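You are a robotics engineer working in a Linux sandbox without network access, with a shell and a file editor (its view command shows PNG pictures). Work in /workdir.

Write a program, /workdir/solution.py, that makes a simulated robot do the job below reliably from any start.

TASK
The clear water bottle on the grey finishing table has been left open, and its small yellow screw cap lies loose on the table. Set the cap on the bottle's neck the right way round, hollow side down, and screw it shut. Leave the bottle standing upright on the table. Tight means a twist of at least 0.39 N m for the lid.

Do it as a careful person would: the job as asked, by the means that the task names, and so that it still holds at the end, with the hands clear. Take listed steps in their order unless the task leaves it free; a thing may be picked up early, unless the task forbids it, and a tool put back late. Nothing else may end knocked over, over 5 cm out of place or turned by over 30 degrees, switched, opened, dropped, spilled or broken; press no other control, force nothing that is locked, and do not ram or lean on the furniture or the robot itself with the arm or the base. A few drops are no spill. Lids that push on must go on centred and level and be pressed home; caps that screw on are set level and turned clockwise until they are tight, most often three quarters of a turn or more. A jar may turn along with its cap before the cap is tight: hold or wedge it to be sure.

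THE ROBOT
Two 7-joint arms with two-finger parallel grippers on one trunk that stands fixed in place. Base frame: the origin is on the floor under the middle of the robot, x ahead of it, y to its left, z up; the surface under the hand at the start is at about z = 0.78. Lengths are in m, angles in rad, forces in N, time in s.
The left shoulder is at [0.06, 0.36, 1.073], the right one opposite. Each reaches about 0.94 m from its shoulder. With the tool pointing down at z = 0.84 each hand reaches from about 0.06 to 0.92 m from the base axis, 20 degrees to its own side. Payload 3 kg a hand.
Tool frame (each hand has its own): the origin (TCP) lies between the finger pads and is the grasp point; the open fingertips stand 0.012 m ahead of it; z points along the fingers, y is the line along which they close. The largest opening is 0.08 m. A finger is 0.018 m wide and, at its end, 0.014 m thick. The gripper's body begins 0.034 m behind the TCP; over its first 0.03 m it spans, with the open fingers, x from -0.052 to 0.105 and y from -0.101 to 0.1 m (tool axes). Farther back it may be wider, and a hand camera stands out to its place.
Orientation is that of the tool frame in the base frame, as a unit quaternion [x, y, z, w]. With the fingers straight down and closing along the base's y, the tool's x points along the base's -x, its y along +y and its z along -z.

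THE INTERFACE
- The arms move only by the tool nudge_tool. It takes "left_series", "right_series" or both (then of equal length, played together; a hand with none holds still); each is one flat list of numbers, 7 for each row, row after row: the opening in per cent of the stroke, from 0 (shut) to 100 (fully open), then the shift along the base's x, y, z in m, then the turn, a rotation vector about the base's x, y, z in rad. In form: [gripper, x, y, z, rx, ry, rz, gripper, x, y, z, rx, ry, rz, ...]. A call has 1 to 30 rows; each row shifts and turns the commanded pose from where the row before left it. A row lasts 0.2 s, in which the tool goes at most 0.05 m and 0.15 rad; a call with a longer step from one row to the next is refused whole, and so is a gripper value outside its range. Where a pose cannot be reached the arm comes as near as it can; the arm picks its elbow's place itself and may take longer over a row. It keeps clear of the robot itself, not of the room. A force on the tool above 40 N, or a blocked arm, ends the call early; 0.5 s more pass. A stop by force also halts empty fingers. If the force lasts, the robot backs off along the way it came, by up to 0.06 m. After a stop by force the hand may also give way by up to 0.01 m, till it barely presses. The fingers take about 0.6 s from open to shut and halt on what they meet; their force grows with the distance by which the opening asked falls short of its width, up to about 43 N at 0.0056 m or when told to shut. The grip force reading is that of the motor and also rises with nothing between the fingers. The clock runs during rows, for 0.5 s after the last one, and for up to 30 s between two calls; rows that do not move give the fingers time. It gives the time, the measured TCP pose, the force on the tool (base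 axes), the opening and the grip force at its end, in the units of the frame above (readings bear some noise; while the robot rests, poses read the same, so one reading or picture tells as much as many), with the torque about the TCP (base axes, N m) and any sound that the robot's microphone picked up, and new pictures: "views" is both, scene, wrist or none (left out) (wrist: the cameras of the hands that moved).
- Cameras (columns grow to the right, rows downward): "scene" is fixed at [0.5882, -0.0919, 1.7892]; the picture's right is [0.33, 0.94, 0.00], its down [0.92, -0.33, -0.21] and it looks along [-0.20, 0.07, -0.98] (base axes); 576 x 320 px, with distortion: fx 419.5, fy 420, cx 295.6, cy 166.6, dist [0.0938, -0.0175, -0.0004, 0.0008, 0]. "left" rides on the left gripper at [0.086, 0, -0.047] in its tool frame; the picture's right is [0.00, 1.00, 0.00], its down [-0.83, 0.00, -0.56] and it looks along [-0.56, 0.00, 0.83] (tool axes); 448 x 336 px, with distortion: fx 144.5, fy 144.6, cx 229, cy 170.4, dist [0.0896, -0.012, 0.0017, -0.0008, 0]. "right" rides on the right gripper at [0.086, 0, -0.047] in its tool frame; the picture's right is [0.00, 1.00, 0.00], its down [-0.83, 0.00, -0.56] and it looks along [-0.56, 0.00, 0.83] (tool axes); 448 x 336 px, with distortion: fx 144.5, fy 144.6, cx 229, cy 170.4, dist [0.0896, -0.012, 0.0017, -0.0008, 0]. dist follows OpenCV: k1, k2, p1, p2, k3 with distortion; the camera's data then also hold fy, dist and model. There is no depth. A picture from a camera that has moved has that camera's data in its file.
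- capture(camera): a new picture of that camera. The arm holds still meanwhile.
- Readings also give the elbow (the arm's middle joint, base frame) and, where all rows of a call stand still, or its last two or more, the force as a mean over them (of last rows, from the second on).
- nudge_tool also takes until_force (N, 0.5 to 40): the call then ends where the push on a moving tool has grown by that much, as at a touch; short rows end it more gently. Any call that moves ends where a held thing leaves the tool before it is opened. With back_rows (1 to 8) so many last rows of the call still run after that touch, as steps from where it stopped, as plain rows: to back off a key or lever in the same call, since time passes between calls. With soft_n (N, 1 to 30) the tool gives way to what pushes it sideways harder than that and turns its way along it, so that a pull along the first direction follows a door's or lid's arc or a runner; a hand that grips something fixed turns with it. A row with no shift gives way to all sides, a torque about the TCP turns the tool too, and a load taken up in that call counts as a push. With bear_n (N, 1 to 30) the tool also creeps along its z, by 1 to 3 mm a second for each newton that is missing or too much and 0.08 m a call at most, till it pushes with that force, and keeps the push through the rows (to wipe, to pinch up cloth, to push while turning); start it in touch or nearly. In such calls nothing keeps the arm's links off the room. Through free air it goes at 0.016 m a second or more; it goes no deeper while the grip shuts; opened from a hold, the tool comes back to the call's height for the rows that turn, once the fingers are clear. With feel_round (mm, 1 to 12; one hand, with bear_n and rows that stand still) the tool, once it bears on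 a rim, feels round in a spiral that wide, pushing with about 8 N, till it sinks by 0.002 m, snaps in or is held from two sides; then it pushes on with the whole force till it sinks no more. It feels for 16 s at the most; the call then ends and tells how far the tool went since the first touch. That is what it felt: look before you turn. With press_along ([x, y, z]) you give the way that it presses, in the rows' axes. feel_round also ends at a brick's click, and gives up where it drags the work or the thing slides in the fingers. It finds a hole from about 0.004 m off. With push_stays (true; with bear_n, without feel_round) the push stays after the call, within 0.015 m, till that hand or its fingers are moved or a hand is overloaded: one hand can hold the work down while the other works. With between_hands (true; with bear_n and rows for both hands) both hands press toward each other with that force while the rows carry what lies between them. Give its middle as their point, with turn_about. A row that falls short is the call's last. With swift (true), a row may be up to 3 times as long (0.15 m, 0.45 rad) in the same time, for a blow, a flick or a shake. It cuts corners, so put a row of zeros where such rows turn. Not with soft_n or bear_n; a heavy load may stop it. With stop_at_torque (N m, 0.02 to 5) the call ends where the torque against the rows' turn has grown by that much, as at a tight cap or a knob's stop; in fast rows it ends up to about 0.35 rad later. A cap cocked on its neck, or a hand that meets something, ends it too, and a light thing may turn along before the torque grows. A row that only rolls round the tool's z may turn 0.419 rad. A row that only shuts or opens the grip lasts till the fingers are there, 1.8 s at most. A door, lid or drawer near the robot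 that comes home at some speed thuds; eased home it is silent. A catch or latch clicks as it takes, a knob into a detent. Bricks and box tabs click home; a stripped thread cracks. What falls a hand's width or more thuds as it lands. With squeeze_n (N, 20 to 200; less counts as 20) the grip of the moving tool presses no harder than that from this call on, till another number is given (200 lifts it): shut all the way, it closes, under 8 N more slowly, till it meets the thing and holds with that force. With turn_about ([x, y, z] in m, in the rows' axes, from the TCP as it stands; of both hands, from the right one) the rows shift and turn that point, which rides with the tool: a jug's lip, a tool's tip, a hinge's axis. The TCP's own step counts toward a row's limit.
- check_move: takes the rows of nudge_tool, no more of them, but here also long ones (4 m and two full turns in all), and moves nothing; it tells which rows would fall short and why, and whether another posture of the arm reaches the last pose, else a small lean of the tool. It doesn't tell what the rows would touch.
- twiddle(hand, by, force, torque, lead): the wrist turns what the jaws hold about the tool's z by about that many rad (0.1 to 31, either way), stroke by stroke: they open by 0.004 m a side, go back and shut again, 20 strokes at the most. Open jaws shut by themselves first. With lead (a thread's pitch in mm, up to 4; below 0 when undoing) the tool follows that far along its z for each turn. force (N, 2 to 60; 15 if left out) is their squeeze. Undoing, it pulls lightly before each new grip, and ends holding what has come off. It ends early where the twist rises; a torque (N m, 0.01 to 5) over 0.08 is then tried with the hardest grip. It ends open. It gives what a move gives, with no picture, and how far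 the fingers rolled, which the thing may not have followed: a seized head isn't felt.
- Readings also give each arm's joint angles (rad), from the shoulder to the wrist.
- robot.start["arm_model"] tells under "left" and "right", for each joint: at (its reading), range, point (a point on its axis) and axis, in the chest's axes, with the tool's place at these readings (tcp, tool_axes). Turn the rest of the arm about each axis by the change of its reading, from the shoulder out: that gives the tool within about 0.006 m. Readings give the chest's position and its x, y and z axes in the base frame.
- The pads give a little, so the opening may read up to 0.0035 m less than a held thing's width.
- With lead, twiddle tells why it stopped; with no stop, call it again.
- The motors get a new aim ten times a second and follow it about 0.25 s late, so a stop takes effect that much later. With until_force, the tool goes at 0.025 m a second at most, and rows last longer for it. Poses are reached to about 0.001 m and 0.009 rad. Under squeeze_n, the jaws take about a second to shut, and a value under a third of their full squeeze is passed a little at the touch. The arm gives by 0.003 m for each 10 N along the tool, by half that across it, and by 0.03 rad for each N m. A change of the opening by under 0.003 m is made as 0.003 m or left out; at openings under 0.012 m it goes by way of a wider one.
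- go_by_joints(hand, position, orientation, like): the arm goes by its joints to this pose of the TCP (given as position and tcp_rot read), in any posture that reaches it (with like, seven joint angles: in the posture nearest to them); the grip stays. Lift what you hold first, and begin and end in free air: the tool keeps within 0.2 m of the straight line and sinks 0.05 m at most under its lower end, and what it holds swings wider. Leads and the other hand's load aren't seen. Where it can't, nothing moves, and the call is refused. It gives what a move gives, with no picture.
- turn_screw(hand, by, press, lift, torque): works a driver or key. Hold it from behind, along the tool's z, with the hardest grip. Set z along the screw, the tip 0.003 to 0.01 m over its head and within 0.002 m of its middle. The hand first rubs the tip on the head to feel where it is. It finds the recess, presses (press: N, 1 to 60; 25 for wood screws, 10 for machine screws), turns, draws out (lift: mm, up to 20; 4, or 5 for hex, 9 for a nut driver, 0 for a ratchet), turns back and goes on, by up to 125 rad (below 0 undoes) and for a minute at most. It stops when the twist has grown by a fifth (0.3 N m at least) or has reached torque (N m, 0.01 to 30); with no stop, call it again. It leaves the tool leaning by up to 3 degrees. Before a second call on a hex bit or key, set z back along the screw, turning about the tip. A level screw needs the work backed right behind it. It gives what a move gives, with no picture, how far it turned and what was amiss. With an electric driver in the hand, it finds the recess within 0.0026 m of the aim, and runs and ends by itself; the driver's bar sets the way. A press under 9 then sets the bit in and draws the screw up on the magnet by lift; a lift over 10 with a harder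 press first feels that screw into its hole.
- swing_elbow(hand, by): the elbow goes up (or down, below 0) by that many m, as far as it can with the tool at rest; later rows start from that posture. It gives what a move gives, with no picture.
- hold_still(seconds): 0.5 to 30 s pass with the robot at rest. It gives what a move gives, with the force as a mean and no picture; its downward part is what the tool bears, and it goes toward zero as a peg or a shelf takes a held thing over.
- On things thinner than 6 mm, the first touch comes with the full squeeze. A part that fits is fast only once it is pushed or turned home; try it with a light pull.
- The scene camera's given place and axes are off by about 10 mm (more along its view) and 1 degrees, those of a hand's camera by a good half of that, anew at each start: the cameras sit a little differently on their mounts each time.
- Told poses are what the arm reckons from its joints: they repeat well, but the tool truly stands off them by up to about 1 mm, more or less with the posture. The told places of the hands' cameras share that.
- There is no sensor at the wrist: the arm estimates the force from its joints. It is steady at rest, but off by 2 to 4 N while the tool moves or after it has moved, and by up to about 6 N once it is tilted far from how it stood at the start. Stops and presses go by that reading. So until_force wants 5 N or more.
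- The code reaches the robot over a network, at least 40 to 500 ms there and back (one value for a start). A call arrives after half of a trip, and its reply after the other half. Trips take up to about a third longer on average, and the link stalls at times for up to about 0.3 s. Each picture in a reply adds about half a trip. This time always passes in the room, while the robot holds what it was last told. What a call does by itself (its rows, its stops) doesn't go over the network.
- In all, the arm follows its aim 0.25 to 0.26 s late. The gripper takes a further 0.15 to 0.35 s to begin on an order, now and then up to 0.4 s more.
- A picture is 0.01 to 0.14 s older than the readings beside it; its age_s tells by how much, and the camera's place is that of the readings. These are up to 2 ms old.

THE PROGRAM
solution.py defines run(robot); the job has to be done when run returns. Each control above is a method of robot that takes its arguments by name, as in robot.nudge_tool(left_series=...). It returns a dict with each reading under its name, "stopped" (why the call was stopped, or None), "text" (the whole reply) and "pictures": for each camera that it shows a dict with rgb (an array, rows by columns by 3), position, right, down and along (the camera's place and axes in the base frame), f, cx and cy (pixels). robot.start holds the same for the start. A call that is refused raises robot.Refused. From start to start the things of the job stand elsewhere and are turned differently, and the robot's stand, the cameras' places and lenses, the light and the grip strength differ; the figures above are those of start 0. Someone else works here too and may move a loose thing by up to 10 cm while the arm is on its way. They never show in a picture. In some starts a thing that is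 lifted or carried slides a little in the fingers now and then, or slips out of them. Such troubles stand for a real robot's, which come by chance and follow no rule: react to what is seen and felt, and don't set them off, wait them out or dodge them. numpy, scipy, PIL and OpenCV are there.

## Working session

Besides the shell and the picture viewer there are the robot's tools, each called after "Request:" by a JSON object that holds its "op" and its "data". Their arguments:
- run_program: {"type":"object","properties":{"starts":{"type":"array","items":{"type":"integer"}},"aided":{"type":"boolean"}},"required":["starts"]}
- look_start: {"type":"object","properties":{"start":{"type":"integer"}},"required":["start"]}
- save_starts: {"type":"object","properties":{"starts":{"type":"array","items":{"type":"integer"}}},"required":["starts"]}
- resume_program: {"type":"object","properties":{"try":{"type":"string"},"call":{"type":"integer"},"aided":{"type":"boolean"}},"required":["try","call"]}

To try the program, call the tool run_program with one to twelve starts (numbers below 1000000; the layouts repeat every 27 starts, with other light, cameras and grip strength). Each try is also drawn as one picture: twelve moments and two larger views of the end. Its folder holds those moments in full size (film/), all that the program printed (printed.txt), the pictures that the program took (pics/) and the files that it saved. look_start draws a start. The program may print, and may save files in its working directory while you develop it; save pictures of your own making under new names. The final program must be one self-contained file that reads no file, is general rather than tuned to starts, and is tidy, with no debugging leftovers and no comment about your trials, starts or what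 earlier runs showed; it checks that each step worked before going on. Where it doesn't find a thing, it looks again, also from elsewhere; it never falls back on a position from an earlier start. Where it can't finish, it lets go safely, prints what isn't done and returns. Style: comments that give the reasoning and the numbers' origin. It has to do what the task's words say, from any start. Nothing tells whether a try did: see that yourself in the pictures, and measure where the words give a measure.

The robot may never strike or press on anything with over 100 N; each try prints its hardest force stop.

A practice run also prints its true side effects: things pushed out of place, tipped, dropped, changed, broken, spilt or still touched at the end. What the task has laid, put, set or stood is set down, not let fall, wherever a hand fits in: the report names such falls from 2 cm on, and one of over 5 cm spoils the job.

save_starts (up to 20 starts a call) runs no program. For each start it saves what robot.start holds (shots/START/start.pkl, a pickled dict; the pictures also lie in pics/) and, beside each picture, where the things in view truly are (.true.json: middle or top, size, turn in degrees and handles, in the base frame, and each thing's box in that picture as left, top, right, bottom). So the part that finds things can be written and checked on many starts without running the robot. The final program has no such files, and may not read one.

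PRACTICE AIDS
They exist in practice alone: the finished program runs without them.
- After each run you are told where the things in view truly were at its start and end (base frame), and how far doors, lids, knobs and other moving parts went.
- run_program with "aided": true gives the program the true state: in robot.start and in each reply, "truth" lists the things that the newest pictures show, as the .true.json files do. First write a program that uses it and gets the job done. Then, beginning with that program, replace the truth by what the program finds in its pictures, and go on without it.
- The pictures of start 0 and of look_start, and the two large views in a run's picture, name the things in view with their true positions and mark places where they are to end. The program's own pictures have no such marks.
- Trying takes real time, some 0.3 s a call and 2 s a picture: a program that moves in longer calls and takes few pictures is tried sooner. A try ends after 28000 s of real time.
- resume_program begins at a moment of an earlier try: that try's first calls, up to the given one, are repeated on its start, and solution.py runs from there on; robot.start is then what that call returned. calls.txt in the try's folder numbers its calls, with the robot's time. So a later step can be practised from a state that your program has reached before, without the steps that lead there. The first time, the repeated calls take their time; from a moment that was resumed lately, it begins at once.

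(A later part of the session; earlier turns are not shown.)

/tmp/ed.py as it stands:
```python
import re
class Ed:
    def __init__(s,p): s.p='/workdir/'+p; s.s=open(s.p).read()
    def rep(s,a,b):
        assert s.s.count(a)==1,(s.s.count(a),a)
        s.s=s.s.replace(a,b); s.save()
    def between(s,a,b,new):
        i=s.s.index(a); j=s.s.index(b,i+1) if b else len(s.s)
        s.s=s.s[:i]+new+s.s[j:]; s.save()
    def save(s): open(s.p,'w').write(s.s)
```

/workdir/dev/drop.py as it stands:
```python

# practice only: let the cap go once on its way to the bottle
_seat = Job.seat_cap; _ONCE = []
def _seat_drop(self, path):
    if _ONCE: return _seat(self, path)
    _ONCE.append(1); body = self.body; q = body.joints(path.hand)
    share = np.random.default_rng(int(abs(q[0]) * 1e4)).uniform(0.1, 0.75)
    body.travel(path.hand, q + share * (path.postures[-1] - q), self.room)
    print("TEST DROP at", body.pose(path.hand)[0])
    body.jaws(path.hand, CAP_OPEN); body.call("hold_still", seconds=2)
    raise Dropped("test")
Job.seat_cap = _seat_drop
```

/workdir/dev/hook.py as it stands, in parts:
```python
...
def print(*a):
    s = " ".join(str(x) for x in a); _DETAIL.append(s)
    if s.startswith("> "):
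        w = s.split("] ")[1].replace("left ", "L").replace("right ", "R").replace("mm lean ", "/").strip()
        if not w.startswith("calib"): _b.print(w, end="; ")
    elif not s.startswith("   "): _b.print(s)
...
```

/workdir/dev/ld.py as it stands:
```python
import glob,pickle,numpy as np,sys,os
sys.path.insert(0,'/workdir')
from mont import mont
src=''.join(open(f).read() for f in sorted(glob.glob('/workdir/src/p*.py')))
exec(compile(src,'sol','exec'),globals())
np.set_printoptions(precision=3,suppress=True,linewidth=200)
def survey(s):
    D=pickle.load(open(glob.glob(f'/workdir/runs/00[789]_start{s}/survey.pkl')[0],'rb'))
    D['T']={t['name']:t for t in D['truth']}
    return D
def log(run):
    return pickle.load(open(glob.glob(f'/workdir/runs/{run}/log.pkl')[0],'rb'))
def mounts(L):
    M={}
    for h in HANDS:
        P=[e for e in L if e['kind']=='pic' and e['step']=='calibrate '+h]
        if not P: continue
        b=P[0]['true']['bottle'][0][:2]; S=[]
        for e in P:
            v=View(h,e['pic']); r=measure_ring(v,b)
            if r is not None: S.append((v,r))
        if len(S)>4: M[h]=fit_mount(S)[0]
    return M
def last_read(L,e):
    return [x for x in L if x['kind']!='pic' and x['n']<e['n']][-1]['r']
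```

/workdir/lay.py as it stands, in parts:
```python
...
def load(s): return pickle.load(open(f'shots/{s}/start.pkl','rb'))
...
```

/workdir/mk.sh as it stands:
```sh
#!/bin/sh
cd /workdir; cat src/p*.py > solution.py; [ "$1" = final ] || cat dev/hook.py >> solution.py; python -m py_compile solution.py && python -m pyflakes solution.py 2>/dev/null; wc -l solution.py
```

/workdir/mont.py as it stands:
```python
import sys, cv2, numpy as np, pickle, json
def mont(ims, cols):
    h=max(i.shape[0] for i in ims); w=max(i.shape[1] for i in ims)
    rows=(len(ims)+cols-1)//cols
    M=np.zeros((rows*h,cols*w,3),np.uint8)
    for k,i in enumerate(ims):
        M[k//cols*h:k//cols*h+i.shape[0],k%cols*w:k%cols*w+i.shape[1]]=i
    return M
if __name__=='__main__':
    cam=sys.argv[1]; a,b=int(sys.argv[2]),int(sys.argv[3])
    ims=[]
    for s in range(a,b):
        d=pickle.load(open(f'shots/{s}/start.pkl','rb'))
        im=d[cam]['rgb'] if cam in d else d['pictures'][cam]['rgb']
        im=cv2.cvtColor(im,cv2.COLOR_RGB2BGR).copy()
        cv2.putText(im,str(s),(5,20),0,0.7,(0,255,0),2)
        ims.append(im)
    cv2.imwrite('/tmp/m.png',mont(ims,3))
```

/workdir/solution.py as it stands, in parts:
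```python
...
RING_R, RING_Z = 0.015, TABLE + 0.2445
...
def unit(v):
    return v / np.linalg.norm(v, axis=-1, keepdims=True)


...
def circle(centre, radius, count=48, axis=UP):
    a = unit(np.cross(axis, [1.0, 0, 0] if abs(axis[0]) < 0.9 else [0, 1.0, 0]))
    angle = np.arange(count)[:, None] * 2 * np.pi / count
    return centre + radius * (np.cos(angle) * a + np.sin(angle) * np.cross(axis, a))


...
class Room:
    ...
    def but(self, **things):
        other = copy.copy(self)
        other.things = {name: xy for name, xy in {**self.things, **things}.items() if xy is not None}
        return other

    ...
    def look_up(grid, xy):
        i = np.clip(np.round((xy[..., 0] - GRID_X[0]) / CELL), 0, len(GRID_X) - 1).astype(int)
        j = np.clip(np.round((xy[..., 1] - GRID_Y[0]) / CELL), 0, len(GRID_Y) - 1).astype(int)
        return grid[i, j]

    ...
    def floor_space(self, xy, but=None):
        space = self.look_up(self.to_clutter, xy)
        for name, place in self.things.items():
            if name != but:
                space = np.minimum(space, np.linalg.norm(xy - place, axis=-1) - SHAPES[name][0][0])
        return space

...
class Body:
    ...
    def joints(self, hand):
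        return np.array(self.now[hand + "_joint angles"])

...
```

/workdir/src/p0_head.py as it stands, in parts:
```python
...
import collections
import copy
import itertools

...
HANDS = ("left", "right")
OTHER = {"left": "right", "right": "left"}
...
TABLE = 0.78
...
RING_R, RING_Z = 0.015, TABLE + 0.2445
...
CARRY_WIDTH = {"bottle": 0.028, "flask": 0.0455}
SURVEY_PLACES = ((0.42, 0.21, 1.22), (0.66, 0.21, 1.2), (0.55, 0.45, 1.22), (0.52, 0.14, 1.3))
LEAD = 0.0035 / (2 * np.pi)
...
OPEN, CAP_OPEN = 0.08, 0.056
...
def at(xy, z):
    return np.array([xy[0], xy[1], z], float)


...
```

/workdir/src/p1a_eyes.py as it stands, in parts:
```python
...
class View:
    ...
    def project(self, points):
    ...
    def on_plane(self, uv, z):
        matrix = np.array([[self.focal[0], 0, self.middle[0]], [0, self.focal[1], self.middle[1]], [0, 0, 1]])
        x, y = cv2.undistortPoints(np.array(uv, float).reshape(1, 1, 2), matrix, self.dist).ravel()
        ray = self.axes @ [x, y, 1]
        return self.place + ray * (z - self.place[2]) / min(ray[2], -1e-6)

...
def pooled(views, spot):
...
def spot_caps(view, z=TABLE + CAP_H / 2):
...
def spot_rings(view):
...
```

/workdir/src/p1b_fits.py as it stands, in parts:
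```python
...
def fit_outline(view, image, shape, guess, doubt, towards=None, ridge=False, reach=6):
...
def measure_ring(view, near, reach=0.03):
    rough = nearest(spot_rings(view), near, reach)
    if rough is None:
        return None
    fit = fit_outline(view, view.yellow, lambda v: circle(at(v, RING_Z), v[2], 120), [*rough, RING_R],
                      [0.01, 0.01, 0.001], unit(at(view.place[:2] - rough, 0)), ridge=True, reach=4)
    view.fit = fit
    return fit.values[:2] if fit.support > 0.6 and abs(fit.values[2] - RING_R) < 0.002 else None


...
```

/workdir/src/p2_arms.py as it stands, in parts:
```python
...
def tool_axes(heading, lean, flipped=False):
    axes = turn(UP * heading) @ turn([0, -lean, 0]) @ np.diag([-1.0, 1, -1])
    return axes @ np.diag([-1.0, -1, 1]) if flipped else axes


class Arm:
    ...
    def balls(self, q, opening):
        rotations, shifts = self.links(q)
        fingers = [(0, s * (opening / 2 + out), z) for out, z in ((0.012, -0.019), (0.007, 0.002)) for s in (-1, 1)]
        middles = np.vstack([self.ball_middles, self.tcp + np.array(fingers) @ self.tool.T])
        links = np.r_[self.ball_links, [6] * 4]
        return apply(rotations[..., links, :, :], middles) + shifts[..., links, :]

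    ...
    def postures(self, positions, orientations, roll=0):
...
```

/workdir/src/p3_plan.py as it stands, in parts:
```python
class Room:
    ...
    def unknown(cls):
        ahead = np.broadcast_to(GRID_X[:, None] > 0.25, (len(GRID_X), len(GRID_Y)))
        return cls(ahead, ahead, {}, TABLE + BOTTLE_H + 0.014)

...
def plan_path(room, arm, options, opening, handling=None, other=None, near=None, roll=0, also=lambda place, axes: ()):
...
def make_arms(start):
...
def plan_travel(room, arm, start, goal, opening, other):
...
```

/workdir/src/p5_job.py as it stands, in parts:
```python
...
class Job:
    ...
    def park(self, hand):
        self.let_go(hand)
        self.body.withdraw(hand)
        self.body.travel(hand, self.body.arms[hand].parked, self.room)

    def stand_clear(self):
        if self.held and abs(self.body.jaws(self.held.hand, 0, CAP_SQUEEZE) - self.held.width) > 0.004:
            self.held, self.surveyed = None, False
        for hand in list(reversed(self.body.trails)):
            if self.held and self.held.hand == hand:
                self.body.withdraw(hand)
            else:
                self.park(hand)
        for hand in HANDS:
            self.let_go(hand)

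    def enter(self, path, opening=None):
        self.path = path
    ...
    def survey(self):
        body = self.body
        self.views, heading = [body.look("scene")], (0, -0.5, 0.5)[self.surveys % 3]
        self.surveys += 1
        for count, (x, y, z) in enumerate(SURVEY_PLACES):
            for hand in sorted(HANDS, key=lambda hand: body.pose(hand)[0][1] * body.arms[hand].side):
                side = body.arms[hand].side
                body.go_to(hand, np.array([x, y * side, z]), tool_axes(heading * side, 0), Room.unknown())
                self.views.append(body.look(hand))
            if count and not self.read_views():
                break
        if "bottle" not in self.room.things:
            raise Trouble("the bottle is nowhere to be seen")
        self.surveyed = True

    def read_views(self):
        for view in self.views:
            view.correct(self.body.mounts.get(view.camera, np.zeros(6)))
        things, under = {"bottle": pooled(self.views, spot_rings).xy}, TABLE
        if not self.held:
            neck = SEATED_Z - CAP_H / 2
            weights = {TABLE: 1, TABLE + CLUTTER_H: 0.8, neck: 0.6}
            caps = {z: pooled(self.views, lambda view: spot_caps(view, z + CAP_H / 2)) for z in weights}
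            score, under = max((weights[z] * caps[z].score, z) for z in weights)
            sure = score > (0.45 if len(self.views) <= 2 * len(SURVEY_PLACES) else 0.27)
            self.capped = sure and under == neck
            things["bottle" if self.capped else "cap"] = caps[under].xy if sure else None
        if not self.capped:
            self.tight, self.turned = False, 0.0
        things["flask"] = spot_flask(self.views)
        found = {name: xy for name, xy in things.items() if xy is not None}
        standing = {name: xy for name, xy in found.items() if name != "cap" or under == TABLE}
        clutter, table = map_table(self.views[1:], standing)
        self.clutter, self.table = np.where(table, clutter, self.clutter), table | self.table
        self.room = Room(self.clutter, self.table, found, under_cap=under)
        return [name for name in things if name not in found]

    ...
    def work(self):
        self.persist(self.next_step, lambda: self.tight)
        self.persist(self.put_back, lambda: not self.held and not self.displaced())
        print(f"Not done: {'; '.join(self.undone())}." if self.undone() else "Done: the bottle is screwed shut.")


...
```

View /tmp/m.png

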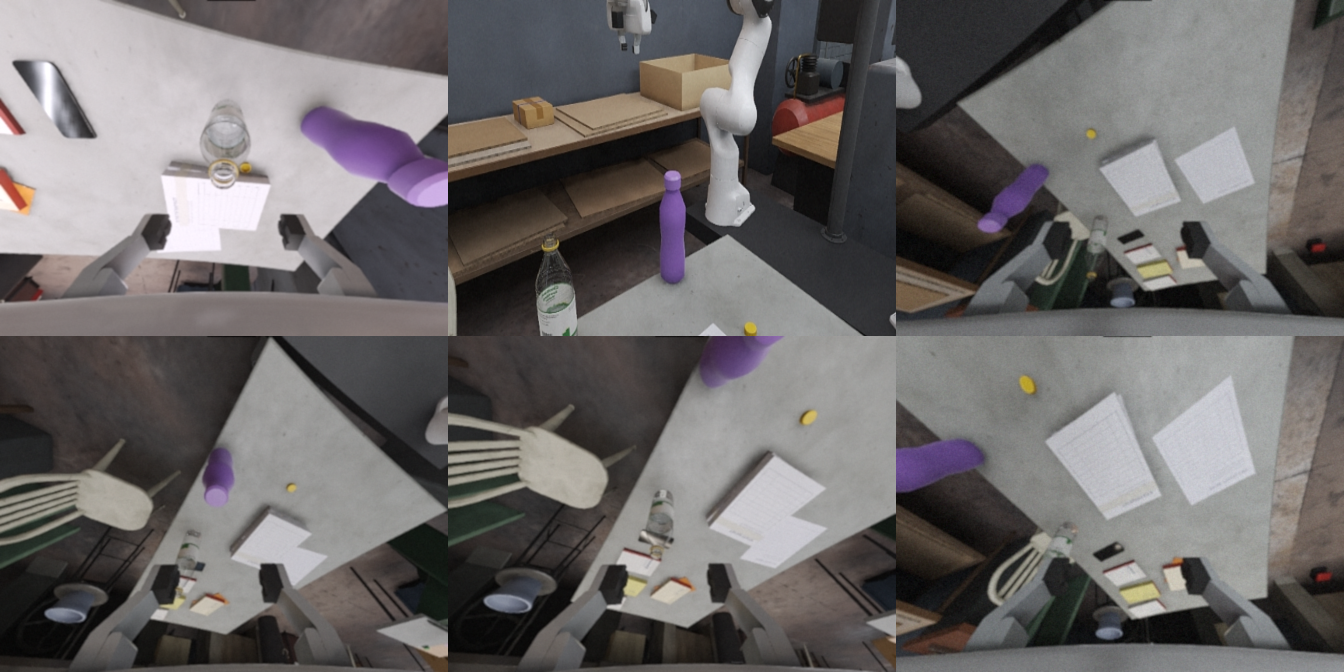

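```bash
cd /workdir/dev && cat > t31.py <<'E'
# cache ring & cap findings of all logged surveys
from ld import *
out=[]
for f in sorted(glob.glob('/workdir/runs/01[789]_*/log.pkl')+glob.glob('/workdir/runs/02[019]_*/log.pkl')):
    L=pickle.load(open(f,'rb'))['log']; groups=[]
    for e in L:
        if e['kind']=='pic' and e['step'].startswith('survey'):
            if e['cam']=='scene': groups.append([])
            groups[-1].append(e)
    for k,G in enumerate(groups[:3]):
        out.append((f[14:26].strip('/'),k,G))
pickle.dump(out,open('/tmp/surveys.pkl','wb')); print(len(out))
E
OMP_NUM_THREADS=1 python t31.py; cat > t32.py <<'E'
from ld import *
S=pickle.load(open('/tmp/surveys.pkl','rb')); R=[]
for run,k,G in S[int(sys.argv[1])::2]:
    T=G[-1]['true']
    if 'cap' in T and 1.02<T['cap'][0][2]<1.05: continue
    V=[View(e['cam'],e['pic']) for e in G[:5]]; F=[]
    for i,v in enumerate(V):
        caps=[v.project(at(xy,TABLE+.006)) for xy,_ in spot_caps(v)]
        for xy,s in spot_rings(v):
            d=min([np.linalg.norm(v.on_plane(c,RING_Z)[:2]-xy) for c in caps],default=1)
            dt=np.linalg.norm(v.on_plane(v.project(T['cap'][0]),RING_Z)[:2]-xy) if 'cap' in T else 1
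            F.append((i,xy,s,d,dt))
    R.append((run,k,T['bottle'][0][:2],F))
pickle.dump(R,open('/tmp/rings%s.pkl'%sys.argv[1],'wb'))
E
(OMP_NUM_THREADS=1 python t32.py 0 & OMP_NUM_THREADS=1 python t32.py 1; wait); cat > t33.py <<'E'
from ld import *
R=sum((pickle.load(open(f'/tmp/rings{i}.pkl','rb')) for i in (0,1)),[])
class V: 
    def __init__(s,i): s.camera='scene' if i==0 else 'h'; s.i=i
for name,keep in (('all',lambda f:True),('nocap_same_view',lambda f:f[3]>.022),('nocap_true',lambda f:f[4]>.025)):
    rows=[]
    for run,k,b,F in R:
        F=[f for f in F if keep(f)]; vs=[V(i) for i in range(5)]
        t=pooled(vs,lambda v:[(f[1],f[2]) for f in F if f[0]==v.i and np.linalg.norm(f[1]-b)<.045]); p=pooled(vs,lambda v:[(f[1],f[2]) for f in F if f[0]==v.i and np.linalg.norm(f[1]-b)>=.045])
        rows.append((t.score,p.score,run,k,b,sum(np.linalg.norm(f[1]-b)<.045 for f in F)))
    print(name,len(rows),'true',np.sort([r[0] for r in rows])[[0,1,2,3,5,8,12,20,40]],'phantom',np.sort([r[1] for r in rows])[::-1][:8])
    for r in sorted(rows,key=lambda r:r[0]-r[1])[:6]: print('  %.3f %.3f'%r[:2],*r[2:])
E
python t33.py
```

```text
142
all 137 true [0.038 0.046 0.056 0.081 0.111 0.119 0.125 0.147 0.197] phantom [0.102 0.096 0.093 0.092 0.09  0.09  0.086 0.084]
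  0.056 0.066 029_start146 1 [ 0.837 -0.157] 2
  0.038 0.000 017_start87 2 [0.864 0.055] 1
  0.094 0.052 029_start144 0 [ 0.707 -0.202] 3
  0.046 0.000 017_start94 2 [0.69  0.187] 1
  0.116 0.065 017_start95 1 [ 0.761 -0.095] 3
  0.133 0.077 029_start147 0 [ 0.855 -0.043] 4
nocap_same_view 137 true [0.036 0.038 0.041 0.046 0.051 0.071 0.088 0.115 0.15 ] phantom [0.086 0.074 0.068 0.068 0.064 0.06  0.058 0.055]
  0.078 0.045 021_start137 0 [ 0.706 -0.144] 2
  0.071 0.035 029_start144 1 [ 0.707 -0.202] 2
  0.056 0.021 029_start146 1 [ 0.837 -0.157] 2
  0.036 0.000 020_start123 2 [ 0.787 -0.191] 1
  0.038 0.000 017_start87 2 [0.864 0.055] 1
  0.041 0.000 021_start136 2 [ 0.683 -0.132] 1
nocap_true 137 true [0.038 0.046 0.056 0.064 0.087 0.115 0.124 0.147 0.196] phantom [0.102 0.093 0.09  0.09  0.086 0.082 0.074 0.072]
  0.056 0.021 029_start146 1 [ 0.837 -0.157] 2
  0.038 0.000 017_start87 2 [0.864 0.055] 1
  0.094 0.052 029_start144 0 [ 0.707 -0.202] 3
  0.046 0.000 017_start94 2 [0.69  0.187] 1
  0.087 0.035 029_start144 1 [ 0.707 -0.202] 3
  0.124 0.065 017_start87 1 [0.864 0.055] 3
```

```bash
cd /workdir && python - <<'E'
import sys; sys.path.insert(0,'dev')
from ed import Ed
Ed('src/p0_head.py').rep("SURVEY_PLACES = ((0.42, 0.21, 1.22), (0.66, 0.21, 1.2), (0.55, 0.45, 1.22), (0.52, 0.14, 1.3))","SURVEY_PLACES = ((0.42, 0.21, 1.22, 0), (0.66, 0.21, 1.2, 0), (0.76, 0.17, 1.2, 0.6), (0.6, 0.45, 1.22, 0.6),\n                 (0.5, 0.16, 1.28, 0.6))")
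e=Ed('src/p5_job.py')
e.rep("for count, (x, y, z) in","for count, (x, y, z, lean) in")
e.rep("tool_axes(heading * side, 0), Room","tool_axes(heading * side, lean, lean > 0), Room")
e.rep('''        things, under = {"bottle": pooled(self.views, spot_rings).xy}, TABLE
''','''        strictness = 1 if len(self.views) <= 2 * len(SURVEY_PLACES) else 0.6
        ring = pooled(self.views, spot_rings)
        things, under = {"bottle": ring.xy if ring.score > 0.14 * strictness else None}, TABLE
''')
e.rep("sure = score > (0.45 if len(self.views) <= 2 * len(SURVEY_PLACES) else 0.27)","sure = score > 0.45 * strictness")
E
cd dev; cat > t34.py <<'E'
from ld import *
from PIL import Image
D=log('029_start144'); arms=make_arms(D['start']); U=Room.unknown()
for heading in 0,-.5,.5:
  Q={h:arms[h].rest for h in HANDS}
  for x,y,z,lean in SURVEY_PLACES:
    for h,a in arms.items():
        p=plan_path(U,a,[(0,tool_axes(heading*a.side,lean,lean>0),[np.array([x,y*a.side,z])])],OPEN); o=arms[OTHER[h]]
        w=p and plan_travel(U,a,Q[h],p.postures[0],OPEN,(o.balls(Q[o.hand],OPEN),o.radii))
        print(heading,x,h,p and (round(p.clearance,3),p.postures[0]),w and len(w))
        if p: Q[h]=p.postures[0]
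e=[e for e in D['log'] if e['n']==114][0]; v=View(e['cam'],e['pic'])
im=np.asarray(e['pic']['rgb'])[150:200,200:260,:3]; y=np.clip(v.yellow[150:200,200:260]*3,0,255).astype(np.uint8)
Image.fromarray(cv2.resize(np.hstack([im,np.dstack([y]*3)]),None,fx=8,fy=8,interpolation=0)).save('/tmp/m.png')
E
OMP_NUM_THREADS=1 python t34.py
```

```text
0 0.42 left (np.float64(0.074), array([ 0.258, -0.535,  0.104,  2.211,  0.053,  1.463,  0.342])) 1
0 0.42 right (np.float64(0.075), array([ 0.258, -0.534,  0.104,  2.211,  0.053,  1.463,  0.342])) 1
0 0.66 left (np.float64(0.12), array([ 0.414,  0.189, -0.191,  1.497,  0.036,  1.459,  0.222])) 1
0 0.66 right (np.float64(0.12), array([ 0.414,  0.189, -0.192,  1.497,  0.036,  1.459,  0.222])) 1
0 0.76 left (np.float64(0.119), array([ 0.057,  0.223,  0.255,  1.659, -0.338,  0.711, -2.658])) 1
0 0.76 right (np.float64(0.119), array([ 0.058,  0.224,  0.254,  1.659, -0.337,  0.711, -2.658])) 1
0 0.6 left (np.float64(0.115), array([ 0.233, -0.375, -0.378,  2.271, -0.075,  0.627, -3.258])) 1
0 0.6 right (np.float64(0.115), array([ 0.232, -0.375, -0.378,  2.271, -0.075,  0.627, -3.258])) 1
0 0.5 left (np.float64(0.082), array([ 0.402, -0.534,  0.081,  2.256, -0.289,  0.897, -2.538])) 1
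0 0.5 right (np.float64(0.065), array([ 0.155, -0.559,  0.275,  2.262, -0.123,  0.873, -2.658])) 1
-0.5 0.42 left (np.float64(0.077), array([ 0.31 , -0.532,  0.065,  2.211,  0.033,  1.462, -0.138])) 1
-0.5 0.42 right (np.float64(0.077), array([ 0.31 , -0.532,  0.065,  2.211,  0.033,  1.462, -0.138])) 1
-0.5 0.66 left (np.float64(0.12), array([ 0.266,  0.186, -0.023,  1.497,  0.004,  1.458, -0.258])) 1
-0.5 0.66 right (np.float64(0.12), array([ 0.266,  0.186, -0.024,  1.497,  0.004,  1.458, -0.258])) 1
-0.5 0.76 left (np.float64(0.116), array([-0.607,  0.347,  0.973,  1.668, -0.229,  0.687, -3.258])) 1
-0.5 0.76 right (np.float64(0.116), array([-0.606,  0.347,  0.972,  1.668, -0.229,  0.687, -3.258])) 1
-0.5 0.6 left (np.float64(0.076), array([ 1.263, -1.028, -1.104,  2.128, -0.807,  1.028, -3.258])) 1
-0.5 0.6 right (np.float64(0.076), array([ 1.263, -1.028, -1.104,  2.128, -0.807,  1.028, -3.258])) 1
-0.5 0.5 left (np.float64(0.076), array([ 0.416, -0.562, -0.001,  2.3  ,  0.066,  0.806, -3.258])) 1
-0.5 0.5 right (np.float64(0.076), array([ 0.416, -0.561, -0.001,  2.3  ,  0.066,  0.806, -3.258])) 1
0.5 0.42 left (np.float64(0.072), array([ 0.207, -0.538,  0.143,  2.211,  0.073,  1.464,  0.822])) 1
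0.5 0.42 right (np.float64(0.072), array([ 0.207, -0.538,  0.143,  2.211,  0.074,  1.464,  0.822])) 1
0.5 0.66 left (np.float64(0.12), array([ 0.554,  0.197, -0.351,  1.497,  0.068,  1.46 ,  0.702])) 1
0.5 0.66 right (np.float64(0.12), array([ 0.554,  0.197, -0.351,  1.497,  0.068,  1.46 ,  0.702])) 1
0.5 0.76 left (np.float64(0.117), array([ 0.268,  0.3  ,  0.102,  1.491, -0.567,  1.008, -2.058])) 1
0.5 0.76 right (np.float64(0.117), array([ 0.269,  0.3  ,  0.101,  1.491, -0.567,  1.008, -2.058])) 1
0.5 0.6 left (np.float64(0.116), array([-0.021, -0.336, -0.096,  2.24 , -0.38 ,  0.704, -2.538])) 1
0.5 0.6 right (np.float64(0.116), array([-0.021, -0.335, -0.096,  2.24 , -0.38 ,  0.704, -2.538])) 1
0.5 0.5 left (np.float64(0.113), array([ 0.464, -0.422,  0.116,  2.104, -0.512,  1.196, -1.938])) 1
0.5 0.5 right (np.float64(0.088), array([ 0.091, -0.468,  0.405,  2.117, -0.346,  1.134, -2.058])) 1
```

View /tmp/m.png

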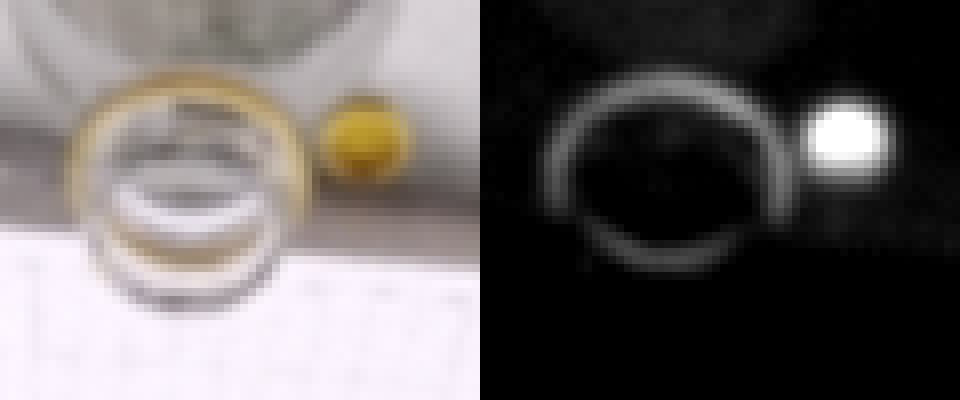

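```bash
cd /workdir && python - <<'E'
import sys; sys.path.insert(0,'dev')
from ed import Ed
Ed('src/p1b_fits.py').rep('''    fit = fit_outline(view, view.yellow, lambda v: circle(at(v, RING_Z), v[2], 120), [*rough, RING_R],
                      [0.01, 0.01, 0.001], unit(at(view.place[:2] - rough, 0)), ridge=True, reach=4)
    view.fit = fit
    return fit.values[:2] if fit.support > 0.6 and abs(fit.values[2] - RING_R) < 0.002 else None
''','''    for pixels in 4, 8:
        fit = fit_outline(view, view.yellow, lambda v: circle(at(v, RING_Z), v[2], 120), [*rough, RING_R],
                          [0.01, 0.01, 0.001], unit(at(view.place[:2] - rough, 0)), ridge=True, reach=pixels)
        view.fit = fit
        if fit.support > 0.6 and abs(fit.values[2] - RING_R) < 0.002:
            return fit.values[:2]
    return None
''')
E
cd dev; OMP_NUM_THREADS=1 python -c "
from ld import *
e=[e for e in log('029_start144')['log'] if e['n']==114][0]; v=View(e['cam'],e['pic']); print(measure_ring(v,np.array([.707,-.202])),v.fit)"; cd ..; ./mk.sh; cat dev/drop.py >> solution.py
```

```text
[ 0.707 -0.205] Fit(values=array([ 0.707, -0.205,  0.014]), support=np.float64(0.9166666666666666))
1585 solution.py
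```

Request:
{"op": "run_program", "data": {"starts": [148,149,150,151,152,153,154,155,156,157,158,159], "aided": true}}

```text
start 148: the program ran to its end; ended at 370 s after 222 calls; force stops 0; side effects: none; picture: runs/030_start148/film.png
truly, at the start (base frame, m): water bottle middle [0.69, 0.188, 0.909], turned 79.0 degrees; drink flask middle [0.475, 0.456, 0.906], turned -134.0 degrees
truly, at the end (base frame, m): water bottle middle [0.691, 0.191, 0.909], turned 78.0 degrees; drink flask middle [0.475, 0.456, 0.906], turned -134.0 degrees
survey; pick_cap L45/15; TEST DROP at [0.609  0.5614 1.1185]
Trouble: test.
survey; saw cap [0.6125 0.5647] 0.78 true (array([0.608, 0.561, 0.786]), 0)
pick_cap L39/35; seat_cap L110/35; screw L44/-90 R33/40; Done: the bottle is screwed shut.
end: {'cap': ([0.691, 0.191, 1.035], 0)} ['stroke 261 True False', 'stroke 272 False True']

start 149: the program ran to its end; ended at 390 s after 245 calls; force stops 0; side effects: none; picture: runs/030_start149/film.png
truly, at the start (base frame, m): water bottle middle [0.761, -0.095, 0.909], turned 145.0 degrees; drink flask middle [0.559, 0.133, 0.906], turned -129.0 degrees; lid middle [0.732, 0.213, 0.786], turned -129.0 degrees
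truly, at the end (base frame, m): water bottle middle [0.758, -0.096, 0.909], turned 145.0 degrees
survey; pick_cap L45/35; TEST DROP at [0.7489 0.1436 1.119 ]
Trouble: test.
survey; saw cap [0.7742 0.1167] 0.78 true (array([0.772, 0.119, 0.786]), 0)
carry flask L198/0; pick_cap R35/35; Trouble: what was held has left the fingers.
survey; saw cap [0.7954 0.1576] 0.78 true (array([0.793, 0.161, 0.786]), 0)
pick_cap L24/42; seat_cap L93/42; screw L48/-90 R89/0; Done: the bottle is screwed shut.
end: {'cap': ([0.758, -0.096, 1.035], 0)} ['stroke 253 True False', 'stroke 266 False True']

start 150: the program ran to its end; ended at 385 s after 220 calls; force stops 0; side effects: none; picture: runs/030_start150/film.png
truly, at the start (base frame, m): water bottle middle [0.787, -0.191, 0.909], turned 16.0 degrees; statement stack middle [0.73, 0.016, 0.825], turned -80.0 degrees; drink flask middle [0.614, -0.257, 0.906], turned -84.0 degrees; statement stack middle [0.73, 0.016, 0.795], turned -84.0 degrees; lid middle [0.491, -0.099, 0.786], turned -84.0 degrees
truly, at the end (base frame, m): water bottle middle [0.786, -0.189, 0.909], turned 17.0 degrees
survey; pick_cap R57/0; TEST DROP at [ 0.6067 -0.1328  1.1507]
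Trouble: test.
survey; saw cap [ 0.5116 -0.1807] 0.78 true (array([ 0.515, -0.179,  0.786]), 0)
pick_cap R34/0; seat_cap R77/0; screw R33/-90 L50/60; Done: the bottle is screwed shut.
end: {'cap': ([0.786, -0.189, 1.035], 0)} ['stroke 251 True False', 'stroke 270 False True']

start 151: the program ran to its end; ended at 367 s after 211 calls; force stops 0; side effects: none; picture: runs/030_start151/film.png
truly, at the start (base frame, m): water bottle middle [0.601, -0.101, 0.909], turned -31.0 degrees; drink flask middle [0.664, 0.127, 0.906], turned 178.0 degrees
truly, at the end (base frame, m): water bottle middle [0.603, -0.099, 0.909], turned -32.0 degrees; drink flask middle [0.662, 0.127, 0.906], turned 177.0 degrees; lid middle [0.603, -0.099, 1.035], turned -112.0 degrees
survey; carry flask L122/40; pick_cap L48/25; TEST DROP at [ 0.7121 -0.048   1.1553]
Trouble: test.
survey; saw cap [ 0.7089 -0.0499] 0.78 true (array([ 0.711, -0.05 ,  0.786]), 0)
pick_cap L35/35; seat_cap L110/35; screw R43/-90 L117/0; carry flask L113/40; Done: the bottle is screwed shut.
end: {'cap': ([0.603, -0.099, 1.035], 0)} ['stroke 259 True False', 'stroke 269 False True']

start 152: the program ran to its end; ended at 538 s after 273 calls; force stops 0; side effects: none; picture: runs/030_start152/film.png
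truly, at the start (base frame, m): water bottle middle [0.819, -0.171, 0.909], turned -154.0 degrees; drink flask middle [0.713, 0.012, 0.906], turned -129.0 degrees
truly, at the end (base frame, m): water bottle middle [0.819, -0.171, 0.909], turned -154.0 degrees; lid middle [0.819, -0.171, 1.035], turned 169.0 degrees; drink flask middle [0.713, 0.012, 0.906], turned -129.0 degrees; statement stack middle [0.966, 0.142, 0.825], turned -125.0 degrees; mobile phone middle [1.118, -0.255, 0.784], turned -29.0 degrees
survey; carry bottle R51/20; pick_cap L45/35; Trouble: what was held has left the fingers.
survey; saw cap [0.7047 0.3942] 0.78 true (array([0.706, 0.396, 0.786]), 0)
pick_cap L45/35; TEST DROP at [0.7763 0.1092 1.1078]
Trouble: test.
survey; saw cap [0.6296 0.0701] 0.78 true (array([0.631, 0.071, 0.786]), 0)
pick_cap R26/-15; seat_cap R48/-15; screw R42/-90 L40/20; carry bottle R60/20; Done: the bottle is screwed shut.
end: {'cap': ([0.819, -0.171, 1.035], 0)} ['stroke 256 True False', 'stroke 286 False True']

start 153: the program ran to its end; ended at 308 s after 199 calls; force stops 0; side effects: none; picture: runs/030_start153/film.png
truly, at the start (base frame, m): water bottle middle [0.763, 0.016, 0.909], turned 179.0 degrees; statement stack middle [0.696, 0.2, 0.825], turned -87.0 degrees; lid middle [0.445, 0.114, 0.786], turned -91.0 degrees; statement stack middle [0.696, 0.2, 0.795], turned -91.0 degrees
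truly, at the end (base frame, m): water bottle middle [0.763, 0.018, 0.909], turned 176.0 degrees
survey; pick_cap R49/25; TEST DROP at [0.5839 0.1007 1.131 ]
Trouble: test.
survey; saw cap [0.5841 0.0984] 0.8400000000000001 true (array([0.585, 0.099, 0.846]), 0)
pick_cap L30/25; seat_cap L113/25; screw R51/-90 L112/20; Done: the bottle is screwed shut.
end: {'cap': ([0.763, 0.018, 1.035], 0)} ['stroke 257 True False', 'stroke 270 False True']

start 154: the program ran to its end; ended at 298 s after 183 calls; force stops 0; side effects: none; picture: runs/030_start154/film.png
truly, at the start (base frame, m): water bottle middle [0.605, -0.158, 0.909], turned -62.0 degrees; statement stack middle [0.692, 0.168, 0.825], turned -88.0 degrees; drink flask middle [0.353, -0.079, 0.906], turned -92.0 degrees; statement stack middle [0.692, 0.168, 0.795], turned -92.0 degrees; lid middle [0.439, 0.088, 0.786], turned -92.0 degrees
truly, at the end (base frame, m): water bottle middle [0.604, -0.157, 0.909], turned -63.0 degrees
survey; pick_cap L51/0; TEST DROP at [0.4589 0.0557 1.1259]
Trouble: test.
survey; saw cap [0.488  0.0836] 0.78 true (array([0.488, 0.083, 0.786]), 0)
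pick_cap L42/35; seat_cap L76/35; screw L44/-90 R117/0; Done: the bottle is screwed shut.
end: {'cap': ([0.604, -0.157, 1.035], 0)} ['stroke 254 True False', 'stroke 287 False True']

start 155: the program ran to its end; ended at 396 s after 215 calls; force stops 0; side effects: none; picture: runs/030_start155/film.png
truly, at the start (base frame, m): water bottle middle [0.425, 0.011, 0.909], turned -14.0 degrees; statement stack middle [0.675, 0.201, 0.825], turned -85.0 degrees; statement stack middle [0.675, 0.201, 0.795], turned -89.0 degrees
truly, at the end (base frame, m): water bottle middle [0.444, -0.019, 0.909], turned -15.0 degrees
survey; carry bottle L49/0; pick_cap L34/15; TEST DROP at [0.4235 0.078  1.1266]
Trouble: test.
survey; saw cap [0.4239 0.0783] 0.78 true (array([0.424, 0.078, 0.786]), 0)
pick_cap L28/-15; seat_cap L51/-15; screw R46/-90 L49/0; Done: the bottle is screwed shut.
end: {'cap': ([0.444, -0.019, 1.035], 0)} ['stroke 264 True False', 'stroke 283 False True']

start 156: the program ran to its end; ended at 709 s after 461 calls; force stops 0; side effects: none; picture: runs/030_start156/film.png
truly, at the start (base frame, m): water bottle middle [0.763, -0.091, 0.909], turned -25.0 degrees; drink flask middle [0.354, -0.09, 0.906], turned -93.0 degrees; statement stack middle [0.681, 0.153, 0.825], turned -89.0 degrees
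truly, at the end (base frame, m): water bottle middle [0.762, -0.09, 0.909], turned -25.0 degrees; drink flask middle [0.354, -0.093, 0.906], turned -93.0 degrees; lid middle [0.762, -0.09, 1.035], turned 21.0 degrees
survey; pick_cap R45/15; TEST DROP at [0.581  0.0383 1.1326]
Trouble: test.
survey; saw cap [0.5814 0.0011] 0.78 true (array([0.58 , 0.   , 0.786]), 180)
pick_cap R38/35; turn_over R80/-66 L54/-66; Trouble: what was held has left the fingers.
survey; saw cap [ 0.6054 -0.0157] 0.78 true (array([ 0.604, -0.017,  0.786]), 180)
pick_cap R35/35; Trouble: what was held has left the fingers.
survey; saw cap [ 0.6033 -0.0355] 0.78 true (array([ 0.599, -0.036,  0.796]), 90)
pick_cap R41/0; topple_cap L31/0; Trouble: the cap stood on its side.
survey; saw cap [ 0.5871 -0.0546] 0.78 true (array([ 0.586, -0.056,  0.786]), 180)
pick_cap R47/0; turn_over R72/90 L68/-90; seat_cap L110/35; Trouble: what was held has left the fingers.
survey; saw cap [ 0.3442 -0.1443] 0.78 true (array([ 0.341, -0.144,  0.786]), 180)
carry flask L67/0; pick_cap R58/0; turn_over R87/90 L68/-90; seat_cap L110/35; screw L48/-90 R117/0; carry flask L67/0; Done: the bottle is screwed shut.
end: {'cap': ([0.762, -0.09, 1.035], 0)} ['stroke 249 True False', 'stroke 288 False True']

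start 157: the program ran to its end; ended at 193 s after 134 calls; force stops 0; side effects: none; picture: runs/030_start157/film.png
truly, at the start (base frame, m): water bottle middle [0.728, -0.167, 0.909], turned 170.0 degrees; drink flask middle [0.637, -0.012, 0.906], turned -177.0 degrees
truly, at the end (base frame, m): water bottle middle [0.728, -0.167, 0.909], turned 170.0 degrees; drink flask middle [0.637, -0.012, 0.906], turned -177.0 degrees
survey; pick_cap L37/42; TEST DROP at [ 0.7999 -0.017   1.1204]
Trouble: test.
survey; saw cap [0.9363 0.0462] 0.78 true (array([0.937, 0.047, 0.786]), 180)
Trouble: no clear way to do the job was found.
survey; saw cap [0.9367 0.0464] 0.78 true (array([0.937, 0.047, 0.786]), 180)
Trouble: no clear way to do the job was found.
survey; saw cap [0.9368 0.0463] 0.78 true (array([0.937, 0.047, 0.786]), 180)
Trouble: no clear way to do the job was found.
survey; saw cap [0.9364 0.0461] 0.78 true (array([0.937, 0.047, 0.786]), 180)
Trouble: no clear way to do the job was found.
Not done: the cap is not on the bottle.
end: {'cap': ([0.937, 0.047, 0.786], 180)} []

start 158: the program ran to its end; ended at 279 s after 183 calls; force stops 0; side effects: none; picture: runs/030_start158/film.png
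truly, at the start (base frame, m): water bottle middle [0.777, -0.124, 0.909], turned 163.0 degrees; drink flask middle [0.443, -0.204, 0.906], turned -85.0 degrees
truly, at the end (base frame, m): water bottle middle [0.778, -0.123, 0.909], turned 162.0 degrees
survey; pick_cap R48/0; TEST DROP at [ 0.5747 -0.0694  1.1403]
Trouble: test.
survey; saw cap [ 0.4542 -0.0454] 0.78 true (array([ 0.453, -0.044,  0.786]), 0)
pick_cap R45/0; seat_cap R114/0; screw L37/-90 R117/0; Done: the bottle is screwed shut.
end: {'cap': ([0.778, -0.123, 1.035], 0)} ['stroke 261 True False', 'stroke 271 False True']

start 159: the program ran to its end; ended at 558 s after 312 calls; force stops 0; side effects: water bottle/cap on the floor; picture: runs/030_start159/film.png
truly, at the start (base frame, m): water bottle middle [0.718, -0.093, 0.909], turned 7.0 degrees; drink flask middle [0.658, 0.185, 0.906], turned -178.0 degrees
truly, at the end (base frame, m): water bottle middle [0.718, -0.093, 0.909], turned 7.0 degrees; drink flask middle [0.658, 0.183, 0.906], turned -178.0 degrees
survey; carry flask L154/0; pick_cap L53/25; TEST DROP at [0.741  0.0377 1.1264]
Trouble: test.
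survey; saw cap None 0.78 true (array([1.025, 0.003, 0.799]), 86)
Trouble: the cap is nowhere to be seen.
survey; saw cap None 1.03175 true (array([1.025, 0.003, 0.799]), 86)
Trouble: the cap is nowhere to be seen.
survey; saw cap None 1.03175 true (array([1.025, 0.003, 0.799]), 86)
Trouble: the cap is nowhere to be seen.
survey; saw cap None 1.03175 true (array([1.025, 0.003, 0.799]), 86)
Trouble: the cap is nowhere to be seen.
survey; saw cap None 1.03175 true (array([1.025, 0.003, 0.799]), 86)
carry flask L154/0; Not done: the cap is not on the bottle.
end: {'cap': ([1.025, 0.003, 0.799], 86)} []
```

```bash
cd /workdir; grep -h "heard" runs/0[23]*/detail.txt | sed 's/.*heard/heard/' | sort | uniq -c; grep -c "elsewhere\|seems to" runs/0[23]*/detail.txt | grep -v ":0"; cd dev; cat > t35.py <<'E'
from ld import *
for f in sorted(glob.glob('/workdir/runs/029_*/log.pkl')+glob.glob('/workdir/runs/030_*/log.pkl')):
    L=pickle.load(open(f,'rb'))['log']; rel=[]; F=0; tl=0
    for e in L:
        if e['kind']!='pic':
            T={t['name']:t for t in e['r'].get('truth',[])}
            F=max(F,*(np.linalg.norm(e['r'][h+'_force']) for h in HANDS))
            if 'water bottle' in T: tl=max(tl,T['water bottle']['tilt'])
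            if e['step'].startswith('screw') and 'lid' in T and 'water bottle' in T: rel.append(T['water bottle']['yaw']-T['lid']['yaw'])
    if rel:
        u=np.unwrap(rel,period=360)-rel[0]; print(f[14:26],'max',u.max(),'end',u[-1],'maxF %.0f'%F,'max bottle tilt',tl)
E
OMP_NUM_THREADS=1 python t35.py
```

```text
     46 heard: thud
      4 heard: thud, thud
runs/021_start130/detail.txt:1
runs/028_start136/detail.txt:1
029_start110 max 265.0 end 264.0 maxF 5 max bottle tilt 1
029_start115 max 280.0 end 279.0 maxF 6 max bottle tilt 1
029_start138 max 265.0 end 263.0 maxF 6 max bottle tilt 1
029_start139 max 267.0 end 266.0 maxF 6 max bottle tilt 0
029_start140 max 266.0 end 265.0 maxF 5 max bottle tilt 1
029_start141 max 267.0 end 267.0 maxF 7 max bottle tilt 1
029_start142 max 282.0 end 282.0 maxF 7 max bottle tilt 1
029_start143 max 264.0 end 263.0 maxF 7 max bottle tilt 1
029_start144 max 268.0 end 267.0 maxF 9 max bottle tilt 1
029_start145 max 270.0 end 270.0 maxF 5 max bottle tilt 1
029_start146 max 266.0 end 266.0 maxF 7 max bottle tilt 1
029_start147 max 268.0 end 268.0 maxF 13 max bottle tilt 1
030_start148 max 262.0 end 261.0 maxF 7 max bottle tilt 1
030_start149 max 265.0 end 265.0 maxF 6 max bottle tilt 1
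030_start150 max 265.0 end 264.0 maxF 5 max bottle tilt 1
030_start151 max 264.0 end 263.0 maxF 6 max bottle tilt 1
030_start152 max 266.0 end 265.0 maxF 8 max bottle tilt 1
030_start153 max 263.0 end 262.0 maxF 5 max bottle tilt 1
030_start154 max 268.0 end 267.0 maxF 7 max bottle tilt 1
030_start155 max 271.0 end 271.0 maxF 8 max bottle tilt 0
030_start156 max 268.0 end 267.0 maxF 8 max bottle tilt 1
030_start158 max 269.0 end 269.0 maxF 5 max bottle tilt 1
```

```bash
cd /workdir/dev; head -c 300 ../layouts.json; echo; cat > t36.py <<'E'
from ld import *
import json,re
LY=json.load(open('/workdir/layouts.json')); n=0
for f in sorted(glob.glob('/workdir/runs/0*/log.pkl')):
    run=int(f[14:17]); s=int(re.search(r'start(\d+)',f).group(1))
    if run<13 or 22<=run<=28: continue
    D=pickle.load(open(f,'rb')); 
    if not isinstance(D,dict) or 'log' not in D: continue
    P=[e for e in D['log'] if e['kind']=='pic' and e.get('step','').startswith(('pick','carry'))]
    if not P: continue
    T=P[0]['true']; l=LY[s%27] if isinstance(LY,list) else LY[str(s%27)]; n+=1
    for k,name in (('b','bottle'),('c','cap'),('f','flask')):
        if name in T and l.get(k) is not None and np.linalg.norm(T[name][0][:2]-l[k][:2])>.01: print(f[14:26],name,T[name][0],l[k])
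print(n)
E
OMP_NUM_THREADS=1 python t36.py; grep -B6 -A3 "seems to" ../runs/021_start130/detail.txt | cut -c1-150
```

```text
{"0": {"b": [0.592, -0.098], "f": [0.317, -0.127], "c": [0.4433589053428579, 0.036427995291245074]}, "1": {"b": [0.683, -0.132], "f": [0.605, -0.058], "c": [0.7256094402744624, 0.1447157380357605]}, "2": {"b": [0.706, -0.144], "f": [0.559, 0.011], "c": [0.8215013629887575, 0.05842155675893676]}, "3"
013_start82/ cap [0.735 0.153 0.786] [0.7256094402744624, 0.1447157380357605]
013_start83/ cap [0.83  0.067 0.786] [0.8215013629887575, 0.05842155675893676]
016_start82/ cap [0.735 0.153 0.786] [0.7256094402744624, 0.1447157380357605]
017_start95/ cap [0.732 0.213 0.786] [0.7124075563732006, 0.2020227552901119]
017_start97/ cap [0.829 0.013 0.786] [0.8025070740150213, -0.03445738857907488]
018_start102 cap [0.426 0.076 0.786] [0.42401820472956736, 0.06379697463407219]
018_start106 cap [0.823 0.085 0.786] [0.8316865992990787, 0.07881213784166564]
018_start94/ cap [0.582 0.588 0.786] [0.5764546714389807, 0.5777905926866961]
019_start106 cap [0.823 0.085 0.786] [0.8316865992990787, 0.07881213784166564]
019_start109 cap [0.735 0.153 0.786] [0.7256094402744624, 0.1447157380357605]
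019_start110 cap [0.83  0.067 0.786] [0.8215013629887575, 0.05842155675893676]
020_start121 cap [0.582 0.589 0.786] [0.5764546714389807, 0.5777905926866961]
020_start122 cap [0.732 0.213 0.786] [0.7124075563732006, 0.2020227552901119]
020_start124 cap [0.829 0.013 0.786] [0.8025070740150213, -0.03445738857907488]
021_start121 cap [0.582 0.589 0.786] [0.5764546714389807, 0.5777905926866961]
021_start129 cap [0.426 0.076 0.786] [0.42401820472956736, 0.06379697463407219]
021_start133 cap [0.823 0.085 0.786] [0.8316865992990787, 0.07881213784166564]
021_start136 cap [0.735 0.153 0.786] [0.7256094402744624, 0.1447157380357605]
021_start137 cap [0.83  0.067 0.786] [0.8215013629887575, 0.05842155675893676]
029_start110 cap [0.83  0.067 0.786] [0.8215013629887575, 0.05842155675893676]
030_start148 cap [0.582 0.589 0.786] [0.5764546714389807, 0.5777905926866961]
030_start149 cap [0.732 0.213 0.786] [0.7124075563732006, 0.2020227552901119]
030_start151 cap [0.829 0.013 0.786] [0.8025070740150213, -0.03445738857907488]
030_start156 cap [0.426 0.076 0.786] [0.42401820472956736, 0.06379697463407219]
93
   measure_cap #151 [ 0.7282 -0.1667] err [-0.8  0.3]mm (-0.1, 1.0)
> [152 t=286] screw right 44mm lean -90 left 61mm lean 40
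   glance {'bottle': array([ 0.728, -0.167]), 'flask': array([ 0.638, -0.01 ])}
   measure_cap #159 None  None
   measure_cap #159 None  None
   measure_flask #159 [0.6277 0.013 ] err [-9.3 25. ]mm (4.1, 0.44)
Trouble: the flask seems to have been moved.
> [159 t=297] survey 
saw cap None 1.03175 true (array([ 0.729, -0.167,  1.038]), 0)
> [182 t=337] screw right 43mm lean -90 left 57mm lean 40
```

```bash
cd /workdir && cat > dev/shove.py <<'E'

# practice only: make the belief about a thing wrong by 5..10 cm before a step is planned
_next = Job.next_step; _DONE = set()
def _next_shove(self):
    stage = "screw" if self.capped else "seat" if self.held else "pick" if len(self.body.mounts) == 2 else "calib" if self.body.mounts else None
    if stage and stage not in _DONE:
        _DONE.add(stage); rng = np.random.default_rng(int(abs(self.body.joints("left").sum()) * 1e4) + len(_DONE))
        name = "cap" if stage == "pick" else "bottle"
        if name in self.room.things and rng.random() < 0.75:
            for _ in range(50):
                a = rng.uniform(0, 6.28); d = rng.uniform(0.05, 0.1) * np.array([np.cos(a), np.sin(a)]); xy = self.room.things[name] + d
                if self.room.floor_space(xy, name) > 0.05 and self.room.look_up(self.room.to_edge, xy) > 0.04: break
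            print("SHOVE", stage, np.round(d, 2)); self.room = self.room.but(**{name: xy}); self.just_surveyed = False
    return _next(self)
Job.next_step = _next_shove
E
python - <<'E'
import sys; sys.path.insert(0,'dev')
from ed import Ed
e=Ed('src/p5_job.py')
e.rep('''        print(f"Not done''','''        for hand in HANDS:
            with contextlib.suppress(Trouble):
                self.park(hand)
        print(f"Not done''')
Ed('src/p0_head.py').rep("import copy\n","import contextlib\nimport copy\n")
E
./mk.sh; cat dev/shove.py >> solution.py
```

```text
1589 solution.py
```

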